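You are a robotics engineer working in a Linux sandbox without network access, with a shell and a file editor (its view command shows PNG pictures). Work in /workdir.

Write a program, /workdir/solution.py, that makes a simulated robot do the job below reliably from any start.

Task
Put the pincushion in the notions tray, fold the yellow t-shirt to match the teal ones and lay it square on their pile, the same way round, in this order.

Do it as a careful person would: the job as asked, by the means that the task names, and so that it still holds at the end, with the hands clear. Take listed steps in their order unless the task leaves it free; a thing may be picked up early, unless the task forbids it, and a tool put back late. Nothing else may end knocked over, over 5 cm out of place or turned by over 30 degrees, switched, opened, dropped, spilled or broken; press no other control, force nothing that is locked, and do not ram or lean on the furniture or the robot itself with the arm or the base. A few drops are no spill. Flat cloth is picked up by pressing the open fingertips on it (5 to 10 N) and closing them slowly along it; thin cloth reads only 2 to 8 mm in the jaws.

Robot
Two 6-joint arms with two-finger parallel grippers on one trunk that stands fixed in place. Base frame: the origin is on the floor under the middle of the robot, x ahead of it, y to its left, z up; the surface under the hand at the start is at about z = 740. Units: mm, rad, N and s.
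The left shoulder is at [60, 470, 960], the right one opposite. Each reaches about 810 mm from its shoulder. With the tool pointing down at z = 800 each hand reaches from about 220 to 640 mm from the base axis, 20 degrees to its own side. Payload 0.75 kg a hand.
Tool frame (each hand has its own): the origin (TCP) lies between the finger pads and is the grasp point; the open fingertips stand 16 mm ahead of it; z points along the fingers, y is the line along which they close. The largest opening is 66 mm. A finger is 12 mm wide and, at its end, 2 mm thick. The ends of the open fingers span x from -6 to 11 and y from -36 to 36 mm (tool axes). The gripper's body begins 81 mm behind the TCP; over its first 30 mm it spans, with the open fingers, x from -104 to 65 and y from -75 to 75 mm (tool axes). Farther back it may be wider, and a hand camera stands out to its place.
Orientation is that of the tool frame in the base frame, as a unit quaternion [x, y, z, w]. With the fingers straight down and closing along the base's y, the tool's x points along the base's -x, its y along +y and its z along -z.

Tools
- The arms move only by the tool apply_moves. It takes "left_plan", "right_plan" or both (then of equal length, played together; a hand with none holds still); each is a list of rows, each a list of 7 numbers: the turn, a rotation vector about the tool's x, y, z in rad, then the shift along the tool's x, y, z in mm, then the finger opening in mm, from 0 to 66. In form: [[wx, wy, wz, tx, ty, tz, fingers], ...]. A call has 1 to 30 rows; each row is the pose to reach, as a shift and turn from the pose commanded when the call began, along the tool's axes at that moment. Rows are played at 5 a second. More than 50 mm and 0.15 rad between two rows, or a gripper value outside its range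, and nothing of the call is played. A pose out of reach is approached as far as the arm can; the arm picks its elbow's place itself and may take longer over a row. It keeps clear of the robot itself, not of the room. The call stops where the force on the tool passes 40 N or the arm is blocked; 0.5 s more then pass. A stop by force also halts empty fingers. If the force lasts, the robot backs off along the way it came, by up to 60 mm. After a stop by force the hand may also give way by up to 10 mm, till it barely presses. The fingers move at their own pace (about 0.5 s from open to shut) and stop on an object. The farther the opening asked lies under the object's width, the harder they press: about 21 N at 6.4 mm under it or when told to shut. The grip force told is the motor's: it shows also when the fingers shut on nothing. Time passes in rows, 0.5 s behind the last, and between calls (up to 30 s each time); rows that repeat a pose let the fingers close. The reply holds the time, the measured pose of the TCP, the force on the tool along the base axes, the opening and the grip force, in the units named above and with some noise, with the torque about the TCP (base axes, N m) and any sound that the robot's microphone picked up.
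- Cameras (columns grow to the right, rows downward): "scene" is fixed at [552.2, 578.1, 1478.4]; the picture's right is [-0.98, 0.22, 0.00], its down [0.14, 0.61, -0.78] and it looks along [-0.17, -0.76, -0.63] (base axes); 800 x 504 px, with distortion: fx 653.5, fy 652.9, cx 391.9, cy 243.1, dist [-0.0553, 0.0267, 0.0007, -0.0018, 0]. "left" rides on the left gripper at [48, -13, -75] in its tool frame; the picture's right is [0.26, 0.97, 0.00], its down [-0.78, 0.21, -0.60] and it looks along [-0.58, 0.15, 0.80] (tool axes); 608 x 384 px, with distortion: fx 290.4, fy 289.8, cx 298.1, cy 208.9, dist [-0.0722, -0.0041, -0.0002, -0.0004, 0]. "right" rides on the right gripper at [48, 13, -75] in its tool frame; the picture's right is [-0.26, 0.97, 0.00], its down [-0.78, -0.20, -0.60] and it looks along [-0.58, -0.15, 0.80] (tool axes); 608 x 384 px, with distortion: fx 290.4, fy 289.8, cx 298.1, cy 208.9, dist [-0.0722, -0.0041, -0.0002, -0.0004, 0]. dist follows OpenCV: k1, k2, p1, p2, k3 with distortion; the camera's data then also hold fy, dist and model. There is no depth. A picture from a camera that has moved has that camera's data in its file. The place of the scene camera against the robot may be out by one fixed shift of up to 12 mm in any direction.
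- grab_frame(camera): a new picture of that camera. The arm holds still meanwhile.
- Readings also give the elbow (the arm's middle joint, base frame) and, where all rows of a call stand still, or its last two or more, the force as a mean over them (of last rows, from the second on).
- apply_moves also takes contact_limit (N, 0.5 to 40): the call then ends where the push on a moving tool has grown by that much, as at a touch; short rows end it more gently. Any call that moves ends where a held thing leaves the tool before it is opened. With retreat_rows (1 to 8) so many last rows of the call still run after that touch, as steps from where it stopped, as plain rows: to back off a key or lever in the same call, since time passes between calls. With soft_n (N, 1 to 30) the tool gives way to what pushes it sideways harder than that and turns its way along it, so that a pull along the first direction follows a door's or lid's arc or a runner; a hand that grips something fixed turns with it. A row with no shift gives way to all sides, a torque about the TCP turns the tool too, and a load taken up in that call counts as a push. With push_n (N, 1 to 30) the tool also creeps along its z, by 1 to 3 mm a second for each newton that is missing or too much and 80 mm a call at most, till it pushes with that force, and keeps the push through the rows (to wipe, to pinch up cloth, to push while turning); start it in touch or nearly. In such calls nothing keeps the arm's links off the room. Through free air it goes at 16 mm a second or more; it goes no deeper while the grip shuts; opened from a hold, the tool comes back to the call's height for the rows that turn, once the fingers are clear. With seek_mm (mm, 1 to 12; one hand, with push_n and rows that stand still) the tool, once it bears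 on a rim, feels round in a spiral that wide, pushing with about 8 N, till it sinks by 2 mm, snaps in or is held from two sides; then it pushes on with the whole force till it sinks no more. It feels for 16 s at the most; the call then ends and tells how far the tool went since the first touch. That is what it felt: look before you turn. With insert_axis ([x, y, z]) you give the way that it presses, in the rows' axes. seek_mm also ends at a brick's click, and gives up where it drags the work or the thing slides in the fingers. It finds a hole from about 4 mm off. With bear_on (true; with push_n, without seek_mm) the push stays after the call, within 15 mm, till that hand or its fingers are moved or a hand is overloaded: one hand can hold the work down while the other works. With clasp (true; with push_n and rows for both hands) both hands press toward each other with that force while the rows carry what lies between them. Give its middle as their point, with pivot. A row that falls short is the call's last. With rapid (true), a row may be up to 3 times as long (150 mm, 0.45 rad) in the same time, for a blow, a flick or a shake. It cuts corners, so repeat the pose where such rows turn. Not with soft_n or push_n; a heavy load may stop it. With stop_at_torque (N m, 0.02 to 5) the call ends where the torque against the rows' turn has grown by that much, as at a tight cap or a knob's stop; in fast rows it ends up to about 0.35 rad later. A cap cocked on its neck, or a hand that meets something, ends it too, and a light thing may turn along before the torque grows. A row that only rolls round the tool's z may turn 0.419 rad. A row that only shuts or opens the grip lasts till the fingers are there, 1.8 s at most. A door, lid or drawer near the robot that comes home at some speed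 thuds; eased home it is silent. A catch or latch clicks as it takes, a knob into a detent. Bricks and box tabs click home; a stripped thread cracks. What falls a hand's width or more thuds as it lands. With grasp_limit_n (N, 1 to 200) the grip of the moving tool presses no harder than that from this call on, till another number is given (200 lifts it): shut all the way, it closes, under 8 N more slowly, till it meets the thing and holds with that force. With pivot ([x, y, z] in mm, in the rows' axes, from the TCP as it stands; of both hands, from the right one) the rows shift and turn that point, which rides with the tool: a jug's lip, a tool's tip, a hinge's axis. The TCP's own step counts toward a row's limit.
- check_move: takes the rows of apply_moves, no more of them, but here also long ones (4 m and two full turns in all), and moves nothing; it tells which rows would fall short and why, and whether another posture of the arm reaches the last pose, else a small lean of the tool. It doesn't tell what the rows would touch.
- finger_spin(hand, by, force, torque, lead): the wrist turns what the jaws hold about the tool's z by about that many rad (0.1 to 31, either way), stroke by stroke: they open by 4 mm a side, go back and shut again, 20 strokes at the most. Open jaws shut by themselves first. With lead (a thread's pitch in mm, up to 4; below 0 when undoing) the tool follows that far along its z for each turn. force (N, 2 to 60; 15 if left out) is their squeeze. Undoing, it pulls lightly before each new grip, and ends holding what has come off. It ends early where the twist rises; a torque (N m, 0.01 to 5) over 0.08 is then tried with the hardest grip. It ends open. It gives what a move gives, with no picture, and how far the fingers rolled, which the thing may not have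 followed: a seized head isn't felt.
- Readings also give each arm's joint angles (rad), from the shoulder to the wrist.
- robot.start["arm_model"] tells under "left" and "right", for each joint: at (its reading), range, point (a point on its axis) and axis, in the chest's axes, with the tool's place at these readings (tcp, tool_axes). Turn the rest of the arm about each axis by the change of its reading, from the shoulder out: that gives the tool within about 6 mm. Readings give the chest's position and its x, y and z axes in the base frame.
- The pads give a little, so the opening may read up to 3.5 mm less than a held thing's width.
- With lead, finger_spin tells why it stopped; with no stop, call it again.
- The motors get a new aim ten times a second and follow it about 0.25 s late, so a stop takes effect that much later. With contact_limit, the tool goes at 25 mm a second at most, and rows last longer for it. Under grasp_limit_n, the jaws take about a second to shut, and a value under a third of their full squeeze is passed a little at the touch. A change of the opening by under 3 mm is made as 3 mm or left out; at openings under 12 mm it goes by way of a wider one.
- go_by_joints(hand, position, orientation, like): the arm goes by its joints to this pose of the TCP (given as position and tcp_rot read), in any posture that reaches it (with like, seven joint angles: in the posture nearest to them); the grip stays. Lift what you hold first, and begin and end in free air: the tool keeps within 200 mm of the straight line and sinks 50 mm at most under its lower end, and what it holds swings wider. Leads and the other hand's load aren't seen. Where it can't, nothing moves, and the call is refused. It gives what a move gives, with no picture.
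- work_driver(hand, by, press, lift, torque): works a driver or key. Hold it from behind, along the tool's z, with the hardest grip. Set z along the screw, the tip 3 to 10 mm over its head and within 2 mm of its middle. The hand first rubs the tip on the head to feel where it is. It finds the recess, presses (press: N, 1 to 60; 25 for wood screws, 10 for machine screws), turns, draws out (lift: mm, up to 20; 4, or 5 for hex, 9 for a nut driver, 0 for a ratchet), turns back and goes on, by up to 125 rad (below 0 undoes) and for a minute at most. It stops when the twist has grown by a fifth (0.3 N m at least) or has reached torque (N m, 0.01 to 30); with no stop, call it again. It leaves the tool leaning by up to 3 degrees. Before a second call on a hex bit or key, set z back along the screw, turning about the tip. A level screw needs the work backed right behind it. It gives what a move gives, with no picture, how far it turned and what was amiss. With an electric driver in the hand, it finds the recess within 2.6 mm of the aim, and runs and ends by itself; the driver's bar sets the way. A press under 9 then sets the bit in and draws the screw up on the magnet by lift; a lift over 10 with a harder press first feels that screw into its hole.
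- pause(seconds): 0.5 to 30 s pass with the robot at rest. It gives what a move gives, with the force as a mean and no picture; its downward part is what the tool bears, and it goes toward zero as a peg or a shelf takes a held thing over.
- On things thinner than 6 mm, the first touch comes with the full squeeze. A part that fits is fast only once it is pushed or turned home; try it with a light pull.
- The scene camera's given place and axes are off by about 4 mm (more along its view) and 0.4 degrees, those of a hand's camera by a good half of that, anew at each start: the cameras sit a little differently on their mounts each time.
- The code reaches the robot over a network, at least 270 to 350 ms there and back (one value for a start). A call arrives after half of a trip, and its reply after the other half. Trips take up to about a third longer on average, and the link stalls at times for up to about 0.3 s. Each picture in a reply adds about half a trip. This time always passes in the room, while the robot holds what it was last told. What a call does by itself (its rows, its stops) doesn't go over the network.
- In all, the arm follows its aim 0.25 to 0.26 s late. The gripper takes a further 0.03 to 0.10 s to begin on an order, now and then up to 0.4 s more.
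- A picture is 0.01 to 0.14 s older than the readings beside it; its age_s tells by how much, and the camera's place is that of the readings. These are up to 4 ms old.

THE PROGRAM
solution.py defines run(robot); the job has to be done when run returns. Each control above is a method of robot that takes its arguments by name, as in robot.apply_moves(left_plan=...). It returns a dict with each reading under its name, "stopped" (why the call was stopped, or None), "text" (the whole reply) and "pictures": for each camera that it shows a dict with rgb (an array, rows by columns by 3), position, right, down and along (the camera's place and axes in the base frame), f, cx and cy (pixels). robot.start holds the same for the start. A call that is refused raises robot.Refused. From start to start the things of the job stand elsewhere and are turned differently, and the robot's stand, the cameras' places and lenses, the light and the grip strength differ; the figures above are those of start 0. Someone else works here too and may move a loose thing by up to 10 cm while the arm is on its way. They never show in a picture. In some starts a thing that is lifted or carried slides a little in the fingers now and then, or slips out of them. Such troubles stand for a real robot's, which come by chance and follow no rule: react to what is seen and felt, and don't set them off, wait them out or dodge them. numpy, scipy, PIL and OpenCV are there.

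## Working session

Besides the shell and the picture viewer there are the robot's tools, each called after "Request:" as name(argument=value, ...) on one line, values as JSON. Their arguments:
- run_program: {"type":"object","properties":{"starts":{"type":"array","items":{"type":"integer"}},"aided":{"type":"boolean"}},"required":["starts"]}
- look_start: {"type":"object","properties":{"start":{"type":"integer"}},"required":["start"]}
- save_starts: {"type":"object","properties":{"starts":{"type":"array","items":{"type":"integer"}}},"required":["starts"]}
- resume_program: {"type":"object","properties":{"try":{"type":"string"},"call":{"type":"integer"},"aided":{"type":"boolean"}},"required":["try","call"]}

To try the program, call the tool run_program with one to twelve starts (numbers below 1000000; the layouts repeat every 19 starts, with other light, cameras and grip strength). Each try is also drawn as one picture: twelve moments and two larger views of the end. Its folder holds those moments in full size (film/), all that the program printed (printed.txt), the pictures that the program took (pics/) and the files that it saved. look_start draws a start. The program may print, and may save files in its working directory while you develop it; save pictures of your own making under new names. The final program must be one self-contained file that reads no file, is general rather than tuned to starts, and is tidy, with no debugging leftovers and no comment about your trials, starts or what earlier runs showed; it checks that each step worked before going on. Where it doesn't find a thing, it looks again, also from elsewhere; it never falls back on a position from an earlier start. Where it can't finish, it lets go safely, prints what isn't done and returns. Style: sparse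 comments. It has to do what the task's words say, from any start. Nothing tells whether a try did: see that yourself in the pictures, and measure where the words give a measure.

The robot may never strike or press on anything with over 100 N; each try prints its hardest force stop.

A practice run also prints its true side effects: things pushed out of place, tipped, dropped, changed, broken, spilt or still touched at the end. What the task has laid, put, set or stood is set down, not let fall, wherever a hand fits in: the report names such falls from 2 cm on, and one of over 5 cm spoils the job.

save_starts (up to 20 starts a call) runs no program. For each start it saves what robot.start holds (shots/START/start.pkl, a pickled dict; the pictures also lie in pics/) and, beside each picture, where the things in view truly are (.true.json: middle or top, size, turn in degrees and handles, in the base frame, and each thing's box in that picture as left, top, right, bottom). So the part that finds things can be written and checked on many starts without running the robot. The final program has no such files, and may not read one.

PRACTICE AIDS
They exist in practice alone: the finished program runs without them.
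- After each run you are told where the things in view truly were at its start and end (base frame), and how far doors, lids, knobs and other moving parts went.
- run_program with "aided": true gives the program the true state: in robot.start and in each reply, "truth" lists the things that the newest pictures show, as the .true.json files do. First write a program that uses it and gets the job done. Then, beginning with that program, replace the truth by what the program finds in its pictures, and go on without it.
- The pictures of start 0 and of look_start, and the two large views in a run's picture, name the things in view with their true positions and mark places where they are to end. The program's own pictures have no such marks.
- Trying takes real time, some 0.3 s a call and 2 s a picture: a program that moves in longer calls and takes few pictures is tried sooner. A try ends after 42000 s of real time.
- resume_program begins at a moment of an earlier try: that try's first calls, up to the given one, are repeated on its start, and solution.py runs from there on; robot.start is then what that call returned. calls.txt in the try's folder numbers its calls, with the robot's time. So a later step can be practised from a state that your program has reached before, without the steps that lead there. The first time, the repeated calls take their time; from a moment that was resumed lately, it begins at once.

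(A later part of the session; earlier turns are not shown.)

View /workdir/tmp/a.png

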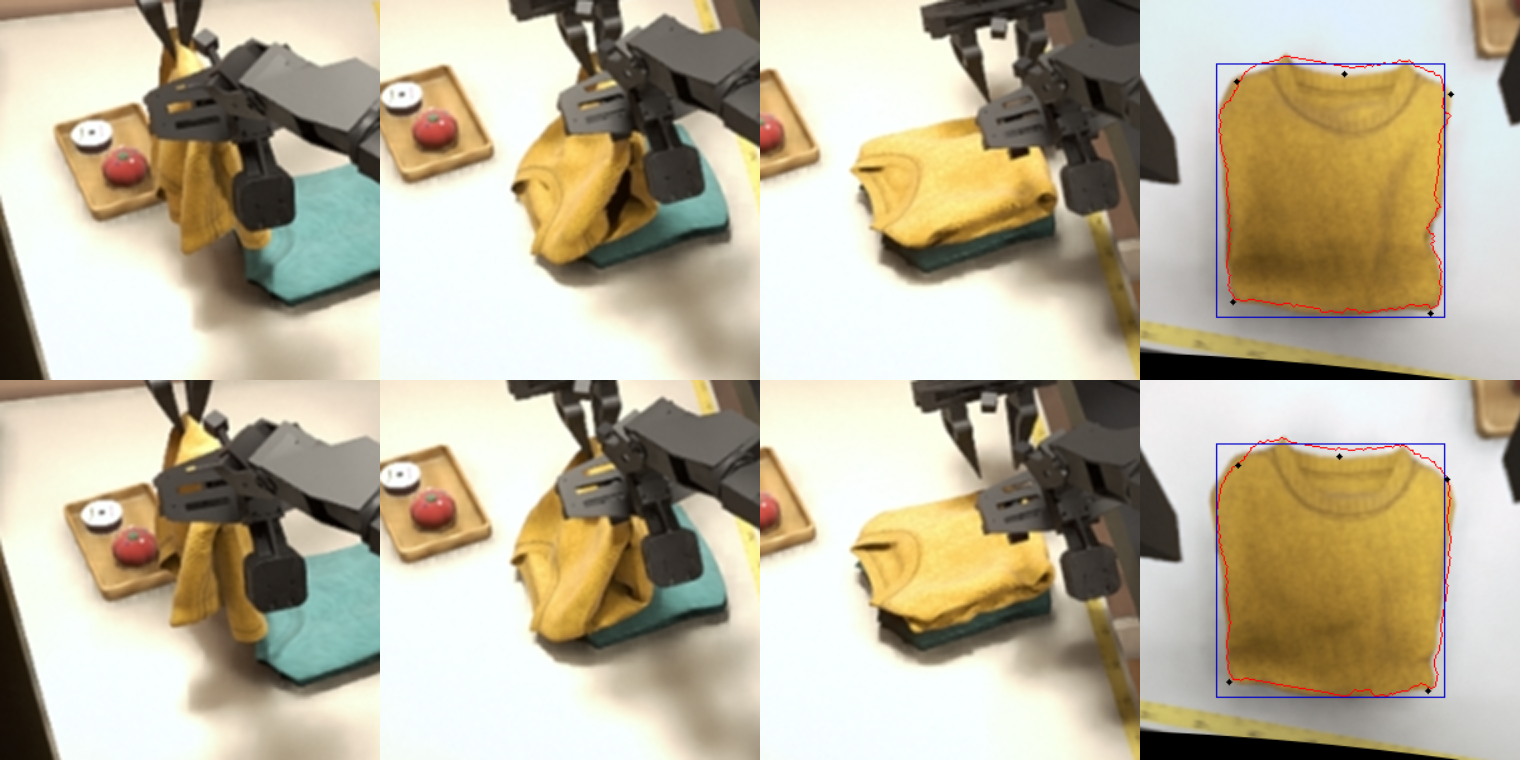

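```bash
cd /workdir && wc -l src/*.py && cat src/f_job.py
```

```text
  140 src/a_geom.py
  167 src/b_view.py
  147 src/c_rig.py
  161 src/d_map.py
  174 src/e_shirt.py
  560 src/f_job.py
   15 src/z_run.py
 1364 total
# ---------------------------------------------------------------- the job

# Fingertip place, yaw and lean toward that yaw, for pictures of the table's borders.
SURVEY = {
    "left": [((290, 190, 1065), 0, -20), ((440, 150, 985), 10, 20), ((360, 170, 1095), -70, 5),
             ((330, 60, 950), -115, -15), ((290, -10, 965), -40, 0)],
    "right": [((320, -400, 1095), 30, -15), ((460, -330, 1135), -30, 15), ((300, -410, 985), -40, -20),
              ((330, -400, 1015), 80, -25), ((310, -120, 1055), 110, -20), ((410, -60, 965), 70, 25)],
}
OVERLOOK = {"left": way((329, 178, 1137), -3, (-18, -11), OPEN), "right": way((345, -142, 1150), -19, (-19, 21), OPEN)}
ASIDE = {hand: way((260, 260 * SIGN[hand], 1100), -30 * SIGN[hand], None, OPEN) for hand in HANDS}
CLEAR, PRESS = 135.0, 10.0
LAYS = 70
# The untidiness that is put up with at each further fold.
BEARABLE = (1.0, 1.0, 1.0, 1.1, 1.2, 1.3)

# Each side's fold line, from the middle, at the shoulder and at the hem; the folds slacken when the shirt is lifted.
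FOLD_LINE = {"right": (76.0, 76.0), "left": (82.0, 70.0)}
SHOULDER_GRIP, TOP_HALF = -55.0, 198.0
FOLD_GRIP, FOLD_LEAN = 54.0, {"left": 30.0, "right": -18.0}
# Steps inward from a fold line, and heights.
SIDE_PATH = {"right": [(40, 90), (125, 180), (146, 148), (55, 55), (10, 18), (-22, 11)],
             "left": [(40, 80), (120, 158), (135, 135), (55, 55), (12, 18), (-18, 11)]}
# Places along the pile, heights and mm a row.
PILE_PATH = [(120, 260, 30), (120, 260, 30), (120, 255, 30), (105, 222, 20), (15, 150, 20), (-55, 85, 20), (-85, 58, 12)]


def other(hand):
    return HANDS[hand == "left"]


class Job:
    def __init__(self, robot):
        self.rig = Rig(robot)
        self.sides = self.top = self.tray = self.pile = None
        self.grip_height, self.misses, self.lays_left = 0.0, 0, LAYS

    # ------------------------------------------------------------ looking

    def survey(self):
        """Calibrate the arms on the table's borders, and find the tray and the pile."""
        rig, views = self.rig, []
        rig.move({hand: [ASIDE[hand]] for hand in HANDS})
        for hand in HANDS:
            rig.settle(hand)
        for swing in (0, 15, -15):
            for hand in HANDS:
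                for tip, yaw, lean in SURVEY[hand]:
                    rig.move({hand: [way(tip, yaw + swing * SIGN[hand], lean * toward(yaw))]})
                    views.append(rig.view(hand))
                rig.move({hand: [ASIDE[hand]]})
            views += self.overlook()
            fit = calibrate(views)
            if fit is not None and fit[2] > 500:
                break
        else:
            raise Failed("the table's borders were not found")
        rig.error, self.sides = fit[:2]
        near, far, right, left = self.sides
        rig.shelf = np.array([near + 270, left])
        self.top = ((GRID > [near + 3, right + 8]) & (GRID < [far - 8, left - 2])).all(axis=-1)
        self.tray = self.search("the notions tray", find_tray, views)
        self.pile = self.search("the teal pile", find_pile, views)

    def rise(self, hand, height):
        aim = self.rig.aim[hand]
        return way((*aim[:2], max(aim[2], TABLE + height)), lean=aim[4:6])

    def withdraw(self, *hands):
        self.rig.move({hand: [self.rise(hand, CLEAR), ASIDE[hand]] for hand in hands})

    def overlook(self):
        self.rig.move({hand: [self.rise(hand, 70), OVERLOOK[hand]] for hand in HANDS})
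        for hand in HANDS:
            self.rig.settle(hand)
        return [self.rig.view(hand) for hand in HANDS]

    def look_at(self, hand, xy, height, yaw=None):
        """A picture with the place in the clear part of the view, just ahead of the fingers."""
        yaw = heading(outward(hand, xy)) if yaw is None else yaw
        lean = -12 * toward(yaw)
        for back in np.arange(0.0, 200.0, 10.0):
            tip = at(xy - (0.3 * height + back) * toward(yaw), height)
            tip[0] = max(tip[0], 230.0)
            found = least_lean(hand, tip, yaw, lean, outward(hand, tip))
            if found is not None and norm(found - lean) < 12 + back / 5:
                break
        self.rig.move({hand: [self.rise(hand, CLEAR), way(tip, yaw, lean, OPEN)]})
        self.rig.settle(hand)
        return self.rig.view(hand)

    def search(self, name, find, views, among=True):
        """Find a thing in the views or, failing that, in closer ones of the whole table."""
        found = find(views, self.top & among)
        if found is None:
            near, far, right, left = self.sides
            views = []
            self.withdraw(*HANDS)
            for hand, places in (("left", [left - 180]), ("right", [left - 480, right + 220])):
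                views += [self.look_at(hand, np.array([x, y]), 320) for y in places for x in (near + 170, far - 220)]
                self.withdraw(hand)
            found = find(views, self.top & among)
        if found is None:
            raise Failed(f"{name} was not found")
        return found

    def see_shirt(self):
        return self.search("the yellow t-shirt", find_shirt, self.overlook(), ~self.tray.mask(5))

    def see_pile(self):
        self.withdraw("left")
        for height, yaws in ((300, (0, 50)), (330, (-20, 25)), (360, (10, 70))):
            views = [self.look_at("right", self.pile.centre, height, yaw) for yaw in yaws]
            self.pile = self.search("the teal pile", find_pile, views)
            if pile_sized(self.pile, 12):
                break
        return self.pile

    def see_stack(self):
        """The outline of the shirt on the pile, whatever the height of its parts; None if it isn't there."""
        self.withdraw("left")
        views = [self.look_at("right", self.pile.point(along, across), 330, yaw)
                 for along, across, yaw in ((20, 110, -20), (70, 40, 20), (0, -20, 60))]
        hull = np.any([footprint(views, is_yellow, height)[0] for height in range(28, 77, 8)], axis=0)
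        parts = blobs(grow(grow(hull & self.top & self.pile.mask(150) & ~self.tray.mask(), -4), 2))
        return Shirt(parts[0], views) if parts else None

    # ------------------------------------------------------------ pincushion

    def cushion_pose(self, hand, xy):
        """The most nearly upright yaw and lean at which the hand gets around the pincushion; else None."""
        away = heading(outward(hand, xy))
        for swing, tilt in sorted(product(range(-90, 91, 15), range(-40, 71, 4)), key=lambda o: abs(o[0]) / 6 + abs(o[1])):
            yaw, lean = away + swing, tilt * toward(away + swing)
            R = tool(yaw, lean)
            tips = at(xy, CUSHION_HEIGHT / 2) + np.outer([14, -64], R[:, 2])
            if all(reachable(hand, tip, R) for tip in tips) and self.rig.into_shelf(way(tips[0], yaw, lean)) < 0:
                return yaw, lean
        return None

    def take_cushion(self, hand, xy, floor):
        rig = self.rig
        for _ in range(4):
            pose = self.cushion_pose(hand, xy)
            if pose is None:
                return False
            yaw, lean = pose
            along = tool(yaw, lean)[:, 2]
            grip = at(xy, floor + CUSHION_HEIGHT / 2) + 11 * along
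            over = grip - 75 * along
            rig.move({hand: [self.rise(hand, CLEAR), way(at(over, CLEAR), yaw, lean, OPEN), way(over, yaw, lean)]})
            seen = find_cushion([rig.view(hand)], self.top, floor)
            if seen is None:
                return False
            shift, xy = seen - xy, seen
            if norm(shift) < 12:
                break
        else:
            return False
        grip[:2] += shift
        stop = rig.move({hand: [way(grip - 40 * along, yaw, lean, step=20), way(grip, yaw, lean, step=8), way(opening=30)]})
        self.grip_height = rig.tip(hand)[2] - TABLE - floor
        if not stop and 38 < rig.opening(hand) < 60 and self.grip_height < 0.7 * CUSHION_HEIGHT:
            return True
        rig.move({hand: [way(opening=OPEN), self.rise(hand, CLEAR)]})
        return False

    def set_cushion(self, hand, xy, floor):
        """Carry the pincushion there, and open only once it is down."""
        rig, out = self.rig, outward(hand, xy)
        goal = at(xy, floor + self.grip_height - 1)
        tilt = np.clip(rig.aim[hand][4:6] @ toward(rig.aim[hand][3]), -15, 20)
        lean = least_lean(hand, goal, heading(out), tilt * out, out)
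        if lean is None:
            raise Failed("the pincushion's place is out of reach")
        goal += 11 * tool(heading(out), lean)[:, 2] * [1, 1, 0]
        for _ in range(3):
            over = [self.rise(hand, CLEAR), way(at(goal, CLEAR), heading(out), lean), way(goal + 35 * UP, lean=lean)]
            if not rig.move({hand: over}):
                off = np.clip(rig.tip(hand) - rig.aim[hand][:3], -8, 8)
                rig.move({hand: [way(goal - off, lean=lean, step=7)]})
            if rig.opening(hand) < 38:
                return
            if norm(rig.tip(hand) - goal) < 18:
                self.release([hand], 64)
                return
        raise Failed("the pincushion could not be set down")

    def relay_spot(self, views):
        """A free place that both hands reach."""
        taken = footprint(views, is_yellow, 10)[0] | self.pile.mask() | self.tray.mask()
        free = grow(self.top, -35) & ~grow(taken & self.top, 62) & (GRID[..., 0] > 285)
        strain = np.maximum(norm(GRID - SHOULDER["right"][:2]), norm(GRID - SHOULDER["left"][:2]) - 20)
        return GRID[free][np.argmin(strain[free])]

    def see_tray(self):
        self.withdraw("left")
        views = [self.look_at("right", self.tray.centre, 230)]
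        self.tray = self.search("the notions tray", find_tray, views)
        return views

    def put_cushion_away(self):
        for _ in range(8):
            views = self.see_tray()
            spot, xy = free_spot(views, self.tray), find_cushion(views, self.tray.mask(30), TRAY_FLOOR)
            if xy is not None and lookup(self.tray.mask(-22), xy) > 0.5:
                return
            views = self.overlook()
            xy = self.search("the pincushion", find_cushion, views)
            hand, floor, relay = "right", TRAY_FLOOR, self.relay_spot(views)
            left, right = (self.cushion_pose(side, xy) for side in HANDS)
            if left and (not right or norm(right[1]) > 32 and norm(relay - xy) > 25):
                hand, spot, floor = "left", relay, 0.0
            self.withdraw(other(hand))
            if self.take_cushion(hand, xy, self.floor(xy)):
                self.set_cushion(hand, spot, floor)
        raise Failed("the pincushion is not in the tray")

    # ------------------------------------------------------------ handling cloth

    def floor(self, xy):
        """The height of what stands under a place."""
        return PILE_TOP if self.pile and lookup(self.pile.mask(), xy[:2]) > 0.5 else 0.0

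    def free_right(self, x_from, x_to):
        """The right bound of the free table between two distances from the robot."""
        taken = (self.pile.mask(6) | self.tray.mask()) & (GRID[..., 0] > x_from) & (GRID[..., 0] < x_to)
        return GRID[taken][:, 1].max(initial=self.sides[2])

    def hold_point(self, shirt, corner):
        """A place near the corner where the fingertips meet cloth and no edge; deeper in after a miss."""
        room = grow(self.top, -8) & ~self.tray.mask(32) & ~self.pile.mask(32) | self.pile.mask(-25)
        places = GRID[room & (shirt.depth > 6)]
        if not len(places):
            raise Failed("the t-shirt has no place to take hold of")
        return places[np.argmin(norm(places - shirt.inset(corner, 11 + 5 * min(self.misses, 4))))]

    def grip(self, hand, xy, yaw=None, opening=30.0):
        """A pose with both fingertips on the cloth, turned from yaw only as far as reach demands; else None."""
        tip, away = at(xy, self.floor(xy)), heading(outward(hand, xy))
        yaw = away if yaw is None else yaw
        for share in np.linspace(0, 1, 9):
            facing = yaw + share * wrap(away - yaw)
            lean = least_lean(hand, tip, facing, np.zeros(2), toward(facing))
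            if lean is not None and norm(lean) < 24 + 24 * share:
                return way(tip, facing, lean, opening)
        return None

    def holding(self, hand):
        return self.rig.aim[hand][6] < 1 and 0.8 < self.rig.opening(hand) < 25

    def pinch(self, grips, clear=60.0):
        """Press the open fingertips down and shut them along the cloth. Lets go unless all hold."""
        def pose(hand, height, step, gap=1.0):
            grip = grips[hand]
            tilt = abs(tool(grip[3], grip[4:6])[2, 1]) * gap * grip[6] / 2
            if height < 0:
                # The arm is stiffer near its shoulder.
                height *= np.clip(norm(grip[:2] - SHOULDER[hand][:2]) / 430, 0.75, 1) ** 2
            shift = np.append(0.5 * min(height, 0) * outward(hand, grip), height + tilt)
            return way(grip[:3] + shift, grip[3], grip[4:6], gap * grip[6], step)

        if any(grip is None for grip in grips.values()):
            return False
        over = {hand: [self.rise(hand, clear), pose(hand, clear, 45), pose(hand, 22, 20)] for hand in grips}
        shut = {hand: [pose(hand, -PRESS, 5)] + [pose(hand, 0.4 * k - PRESS, 5, gap)
                                                 for k, gap in enumerate((1, 0.8, 0.6, 0.4, 0, 0, 0))]
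                for hand in grips}
        held = not self.rig.move(over) and not self.rig.move(shut) and all(map(self.holding, grips))
        self.misses = 0 if held else self.misses + 1
        if not held:
            self.release(grips)
        return held

    def release(self, hands, opening=34.0):
        aims = self.rig.aim
        self.rig.move({hand: [way(aims[hand][:3] + lift * UP, lean=aims[hand][4:6], opening=opening, step=20)
                              for lift in (1, 2, 4, 50)] for hand in hands})

    def carry(self, ways):
        """Move pinched cloth. If that fails, what is still held is laid on the free table."""
        rig = self.rig
        if not rig.move(ways) and all(map(self.holding, ways)):
            return True
        hands = [hand for hand in ways if self.holding(hand)]
        if len(hands) < len(ways):
            self.release([hand for hand in ways if hand not in hands])
            self.withdraw(*(hand for hand in ways if hand not in hands))
        if hands:
            middle = np.mean([rig.aim[hand][:2] for hand in hands], axis=0)
            shift = np.clip(middle, [320, 30], [480, 110]) - middle
            spots = {hand: rig.aim[hand][:2] + shift for hand in hands}
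            rig.move({hand: [self.rise(hand, CLEAR), way((*spots[hand], max(rig.aim[hand][2], TABLE + CLEAR))),
                             way(at(spots[hand], 25 + self.floor(spots[hand])))] for hand in hands})
            self.release(hands)
        return False

    # ------------------------------------------------------------ spreading the shirt

    def string_out(self, shirt, corner=None, hands=HANDS, margin=50.0):
        """Hang the shirt from one point and lay it across the table in a line, with that point last."""
        if corner is None or self.misses > 1:
            corner = shirt.ends()[self.misses % 2] if self.misses > 1 else shirt.tip()
        for point in (self.hold_point(shirt, corner), self.hold_point(shirt, GRID[shirt.mask].mean(axis=0))):
            hand = next((hand for hand in hands if self.grip(hand, point) is not None), None)
            if hand:
                break
        else:
            raise Failed("the t-shirt is out of reach")
        self.withdraw(other(hand))
        if self.pinch({hand: self.grip(hand, point)}, CLEAR):
            x = max(self.sides[0] + 130, 370)
            right, left = max(self.free_right(0, x + 120) + margin, -190), min(self.sides[3] - 50, 290)
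            start, end = (left, right) if hand == "left" else (right + 20, 230)
            if self.carry({hand: [self.rise(hand, 160), way(at((x + 20, start), 530)), way(at((x, end), 28))]}):
                self.release([hand])

    def pair_grips(self, shirt, corners, hem):
        """Grips for both hands at two corners, each for the hand that is nearer; else None."""
        points = min(permutations([self.hold_point(shirt, corner) for corner in corners]),
                     key=lambda pair: max(norm(point - SHOULDER[hand][:2]) for hand, point in zip(HANDS, pair)))
        grips = {hand: self.grip(hand, point, -15 * SIGN[hand] if hem else None) for hand, point in zip(HANDS, points)}
        apart = points[0] - points[1]
        return grips if norm(apart) > 150 and apart[1] > -70 and all(g is not None for g in grips.values()) else None

    def shake_out(self, grips, hem):
        """Hang the pinched shirt taut and lay it down, from the hem toward the robot, else away from it.

        Returns where it was let go, or None."""
        apart = norm(grips["left"][:2] - grips["right"][:2])
        gap = min(apart + 45, HEM_WIDTH - 12) if hem else min(apart + 20, 430)
        start, end, high, touch = (700, max(self.sides[0] + 20, 262), 400, 400) if hem else (290, 590, 380, 325)
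        x, y = (grips["left"][0] + grips["right"][0]) / 2, np.clip(self.free_right(430, 640) + 215, 30, 50)

        def pose(hand, x, width, height):
            return way(at((x, y + SIGN[hand] * width / 2), height), -20 * SIGN[hand])

        lift = {hand: [self.rise(hand, 40), pose(hand, x, min(apart, gap) - 20, 200),
                       pose(hand, (x + start) / 2, gap, high + 20), pose(hand, start, gap, high)] for hand in HANDS}
        lay = {hand: [pose(hand, start, gap, touch), pose(hand, end + 0.06 * (start - end), gap - 3, 28),
                      pose(hand, end, gap - 8, 13)] for hand in HANDS}
        if not self.carry(lift) or not self.carry(lay):
            return None
        held = [self.rig.tip(hand)[:2] for hand in HANDS]
        self.release(HANDS)
        return held

    @staticmethod
    def next_lay(shirt, frame, lays, held):
        """The kind of lay that brings the shirt on, and the corners to hold for it."""
        if frame and shirt.full_length(frame) and not shirt.face_up(frame):
            # Strung out by this sleeve, a shirt that lies face down comes to lie face up.
            return "line", shirt.outermost(frame, 0.3, 1)[0]
        hem = shirt.outermost(frame, -1, 1) if frame else shirt.hem(bool(held))
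        if len(lays) > 10:
            return "line", None
        if hem and lays[-1:] == ["hem"] and max(hem[0][0], hem[1][0]) < 340:
            return "sleeves", shirt.outermost(Box((0, 0), toward(0)), 0.3, 1)
        if hem:
            return "hem", hem
        ends = held and shirt.trailing_pair(held, min if lays[-3:] == ["ends"] * 3 else max) or shirt.ends()
        if norm(ends[0] - ends[1]) > (270 if held else 330) and lays[-5:] != ["ends"] * 5:
            return "ends", ends
        return "line", None

    def spread(self):
        """Lay the shirt flat, face up, with its collar away from the robot. Returns it and its frame."""
        lays, held, bearable = [], None, 1.0
        while self.lays_left:
            shirt = self.see_shirt()
            frame = shirt.flat()
            front = frame and shirt.full_length(frame) and shirt.face_up(frame) and shirt.centred(frame)
            if front and lays[-1:] == ["hem"]:
                if shirt.roughness(front) < bearable:
                    return shirt, front
                bearable = min(bearable + 0.2, 1.8)
            self.lays_left -= 1
            kind, corners = self.next_lay(shirt, frame, lays, held)
            grips = kind != "line" and self.misses < 3 and self.pair_grips(shirt, corners, kind == "hem")
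            if not grips:
                self.string_out(shirt, corners if kind == "line" else None)
                lays, held = [], None
            elif self.pinch(grips, 80):
                held = self.shake_out(grips, kind == "hem")
                lays.append(kind if held else "lost")
        raise Failed("the t-shirt could not be spread out")

    # ------------------------------------------------------------ folding

    def tuck_side(self, shirt, frame, side):
        """Lift the shirt along a fold line, so that the side hangs, and lay it down onto that side."""
        sign, yaw, (upper, lower) = SIGN[side], heading(frame.axis), FOLD_LINE[side]
        hem = max(shirt.extent(frame)[0, 0] + 22, (283 - frame.point(0, sign * lower)[0]) / frame.axis[0])
        places = {side: (SHOULDER_GRIP, upper), other(side): (hem, lower)}
        yaws = {side: yaw, other(side): yaw - 18 * sign}
        grips = {hand: self.grip(hand, frame.point(u, sign * v), yaws[hand], 28) for hand, (u, v) in places.items()}

        def pose(hand, inward, height):
            u, v = places[hand]
            if hand != side:
                inward, height = max(0.88 * inward, -8), 0.88 * height + 1.5
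            return way(at(frame.point(u + (3 if hand == side else -3), sign * (v - inward)), height), step=30)

        if not any(self.pinch(grips) for _ in range(3)):
            return False
        if not self.carry({hand: [self.rise(hand, 12)] + [pose(hand, *step) for step in SIDE_PATH[side]] for hand in HANDS}):
            return False
        self.release(HANDS, 30)
        return True

    def fold_sides(self, shirt, frame):
        """Tuck both sides under. Returns the strip and its frame; if it isn't even, undoes it and returns None."""
        if not self.tuck_side(shirt, frame, "right"):
            return None
        shirt = self.see_shirt()
        fitted, miss = shirt.fit(NECKLINE + flank("left"), frame)
        fitted = shirt.centred(fitted, [1])
        if miss < 12 and fitted and shirt.tucked(fitted, [0]):
            done, shirt = self.tuck_side(shirt, fitted, "left"), self.see_shirt()
            fitted = done and shirt.centred(fitted)
            if fitted and shirt.tucked(fitted, [0, 1]) and shirt.full_length(fitted) and abs(heading(fitted.axis)) < 9:
                return shirt, fitted
        self.string_out(shirt, frame.point(-10, -90))
        return None

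    # ------------------------------------------------------------ onto the pile

    def beside(self, shirt):
        """A place right of the shirt that the pile gets to along an arc, and where both hands reach over it."""
        (x, y), yaw = self.pile.centre, heading(self.pile.axis)
        cloth = GRID[shirt.mask & (GRID[..., 0] < 520)][:, 1].min()
        run = max(cloth - 110 - y, 1.0)
        tray = GRID[self.tray.mask() & (GRID[..., 1] > cloth - 240)][:, 0].min(initial=1000)
        wanted = min(max(365, self.sides[0] + 125), tray - 120)
        turned = np.clip(2 * np.degrees(np.arctan2(x - wanted, run)) - yaw, -2, 10)
        turned = np.clip(turned, yaw - run / 9, yaw + run / 9)
        x -= run * np.tan(np.radians(yaw + turned) / 2)
        x += np.clip(wanted - x, -0.1 * run, 0.1 * run)
        return Box((x, y + run - abs(turned)), toward(turned), PILE_LENGTH, PILE_WIDTH)

    def slide_pile(self, goal):
        """Push the pile by its side, with both fingertips, along an arc to the goal."""
        rig, start, yaw = self.rig, self.pile, heading(self.pile.axis)
        swing = wrap(heading(goal.axis) - yaw)
        chord = Box(start.centre, toward(yaw + swing / 2))
        ahead, across = chord.local(goal.centre)
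        sign, slant = np.sign(across), np.clip(ahead / abs(across), -0.3, 0.3)

        def place(share):
            bulge = across * np.radians(swing) * share * (1 - share) / 2
            return Box(chord.point(share * ahead + bulge, share * across), toward(yaw + share * swing), PILE_LENGTH, PILE_WIDTH)

        def pose(share, gap, height, step):
            box = place(share)
            point = box.point(-slant * PILE_WIDTH / 2 - 4, -sign * (PILE_WIDTH / 2 + gap))
            return way(at(point, height), heading(box.axis) + 90 * sign, 14 * min(sign, 0) * left_of(box.axis), OPEN, step)

        gap = 20 if sign > 0 else 40
        self.withdraw("left")
        stop = rig.move({"right": [self.rise("right", CLEAR), pose(0, gap, CLEAR, 45), pose(0, gap, 7, 25)]})
        if not stop and rig.tip("right")[2] < TABLE + 15:
            rig.move({"right": [pose(0, 6, 7, 8)] + [pose(share, 6, 7, 15) for share in (0.25, 0.5, 0.75, 1, 1)]})
            share = np.clip((chord.local(rig.tip("right")[:2])[1] + sign * (PILE_WIDTH / 2 + 6)) / across, 0, 1)
            self.pile = place(share)
            rig.move({"right": [pose(share, gap, 9, 12)]})
        rig.move({"right": [self.rise("right", CLEAR)]})

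    def fetch_pile(self, shirt):
        """Bring the pile beside the shirt: where it stands, only one hand reaches over it."""
        for _ in range(3):
            goal = self.beside(shirt)
            if goal.centre[1] - self.pile.centre[1] < 20:
                return
            self.slide_pile(goal)
            self.see_pile()
        raise Failed("the pile could not be brought within reach")

    def return_pile(self, home):
        """Slide the pile back to where it stood. Under the folded shirt, it is told by the shirt's outline."""
        for _ in range(3):
            if abs(home.local(self.pile.centre)[1]) < 20:
                break
            self.slide_pile(home)
            stack = self.see_stack()
            if not stack or not (stack.mask & self.pile.mask()).any():
                self.see_pile()
            elif pile_sized(box := Box.around(stack.mask, near=self.pile.axis), 45):
                self.pile = box
        if norm(self.pile.centre - home.centre) > 45 or abs(wrap(heading(self.pile.axis) - heading(home.axis))) > 25:
            raise Failed("the pile is not back in its place")

    def at_fold(self, hand, frame, along, height, step=30.0, opening=None):
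        """A hand beside the frame's middle line, closing along it and leaning away from the other hand."""
        point = frame.point(along, SIGN[hand] * FOLD_GRIP)
        lean = -FOLD_LEAN[hand] * left_of(frame.axis) - [0.55 * max(275 - point[0], 0), 0]
        return way(at(point, height), heading(frame.axis) + 90 * SIGN[hand], lean, opening, step)

    def lay_on_pile(self, shirt, frame):
        """Lift the strip across its middle, so that it hangs double, and lay it on the pile from the collar back."""
        along, pile = shirt.extent(frame)[1, 0] - TOP_HALF, Box(self.pile.point(2, 3), self.pile.axis)
        self.rig.move({"right": [self.rise("right", CLEAR), OVERLOOK["right"]]})
        if not any(self.pinch({hand: self.at_fold(hand, frame, along, 0, 45, 40) for hand in HANDS}) for _ in range(3)):
            return False
        lift = [(frame, along + 30, 130), (frame, along + 60, 255)] + [(pile, *step) for step in PILE_PATH]
        if not self.carry({hand: [self.rise(hand, 12)] + [self.at_fold(hand, *step) for step in lift] for hand in HANDS}):
            return False
        self.release(HANDS, 40)
        return True

    def clear_pile(self, margin):
        """Take the shirt off the pile, by its left shoulder, and well away from it."""
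        for _ in range(6):
            shirt = self.see_shirt()
            if not (shirt.mask & self.pile.mask(45)).any():
                return
            self.string_out(shirt, self.pile.point(68, 52), HANDS[::-1], margin)
        raise Failed("the t-shirt could not be taken off the pile for another fold")

    def pile_up(self, shirt, frame, home):
        """Fetch the pile, lay the strip on it and slide it back. Returns how untidy the shirt lies."""
        if abs(heading(self.pile.axis)) > 50:
            raise Failed("the hands can't lay the t-shirt the way round that the pile lies")
        try:
            self.fetch_pile(shirt)
            stack = self.lay_on_pile(shirt, frame) and self.see_stack()
            fault = stack.untidiness(self.pile) if stack else np.inf
            if fault > 4:
                self.clear_pile(150)
                self.see_pile()
            return fault
        finally:
            self.let_go()
            self.return_pile(home)

    def stack_shirt(self):
        """Fold the shirt onto the pile; if it doesn't come out neat, take it off and fold it anew."""
        home = None
        for bearable in BEARABLE:
            if home:
                self.clear_pile(70)
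            strip = None
            while not strip:
                strip = self.fold_sides(*self.spread())
            self.see_pile()
            if not home or norm(home.centre - self.pile.centre) > 45:
                home = self.pile
            if self.pile_up(*strip, home) < bearable:
                return
        raise Failed("the t-shirt did not come out neat")

    def let_go(self):
        """Set down what is held, and take the hands away."""
        rig = self.rig
        aims = {hand: rig.aim[hand] for hand in HANDS if rig.opening(hand) > rig.aim[hand][6] + 0.8 and rig.aim[hand][6] < 34}
        if aims:
            rig.move({hand: [way(at(aim, 10 + self.floor(aim)), lean=aim[4:6], step=15)] for hand, aim in aims.items()})
            self.release(aims, OPEN)
        self.withdraw(*HANDS)
```

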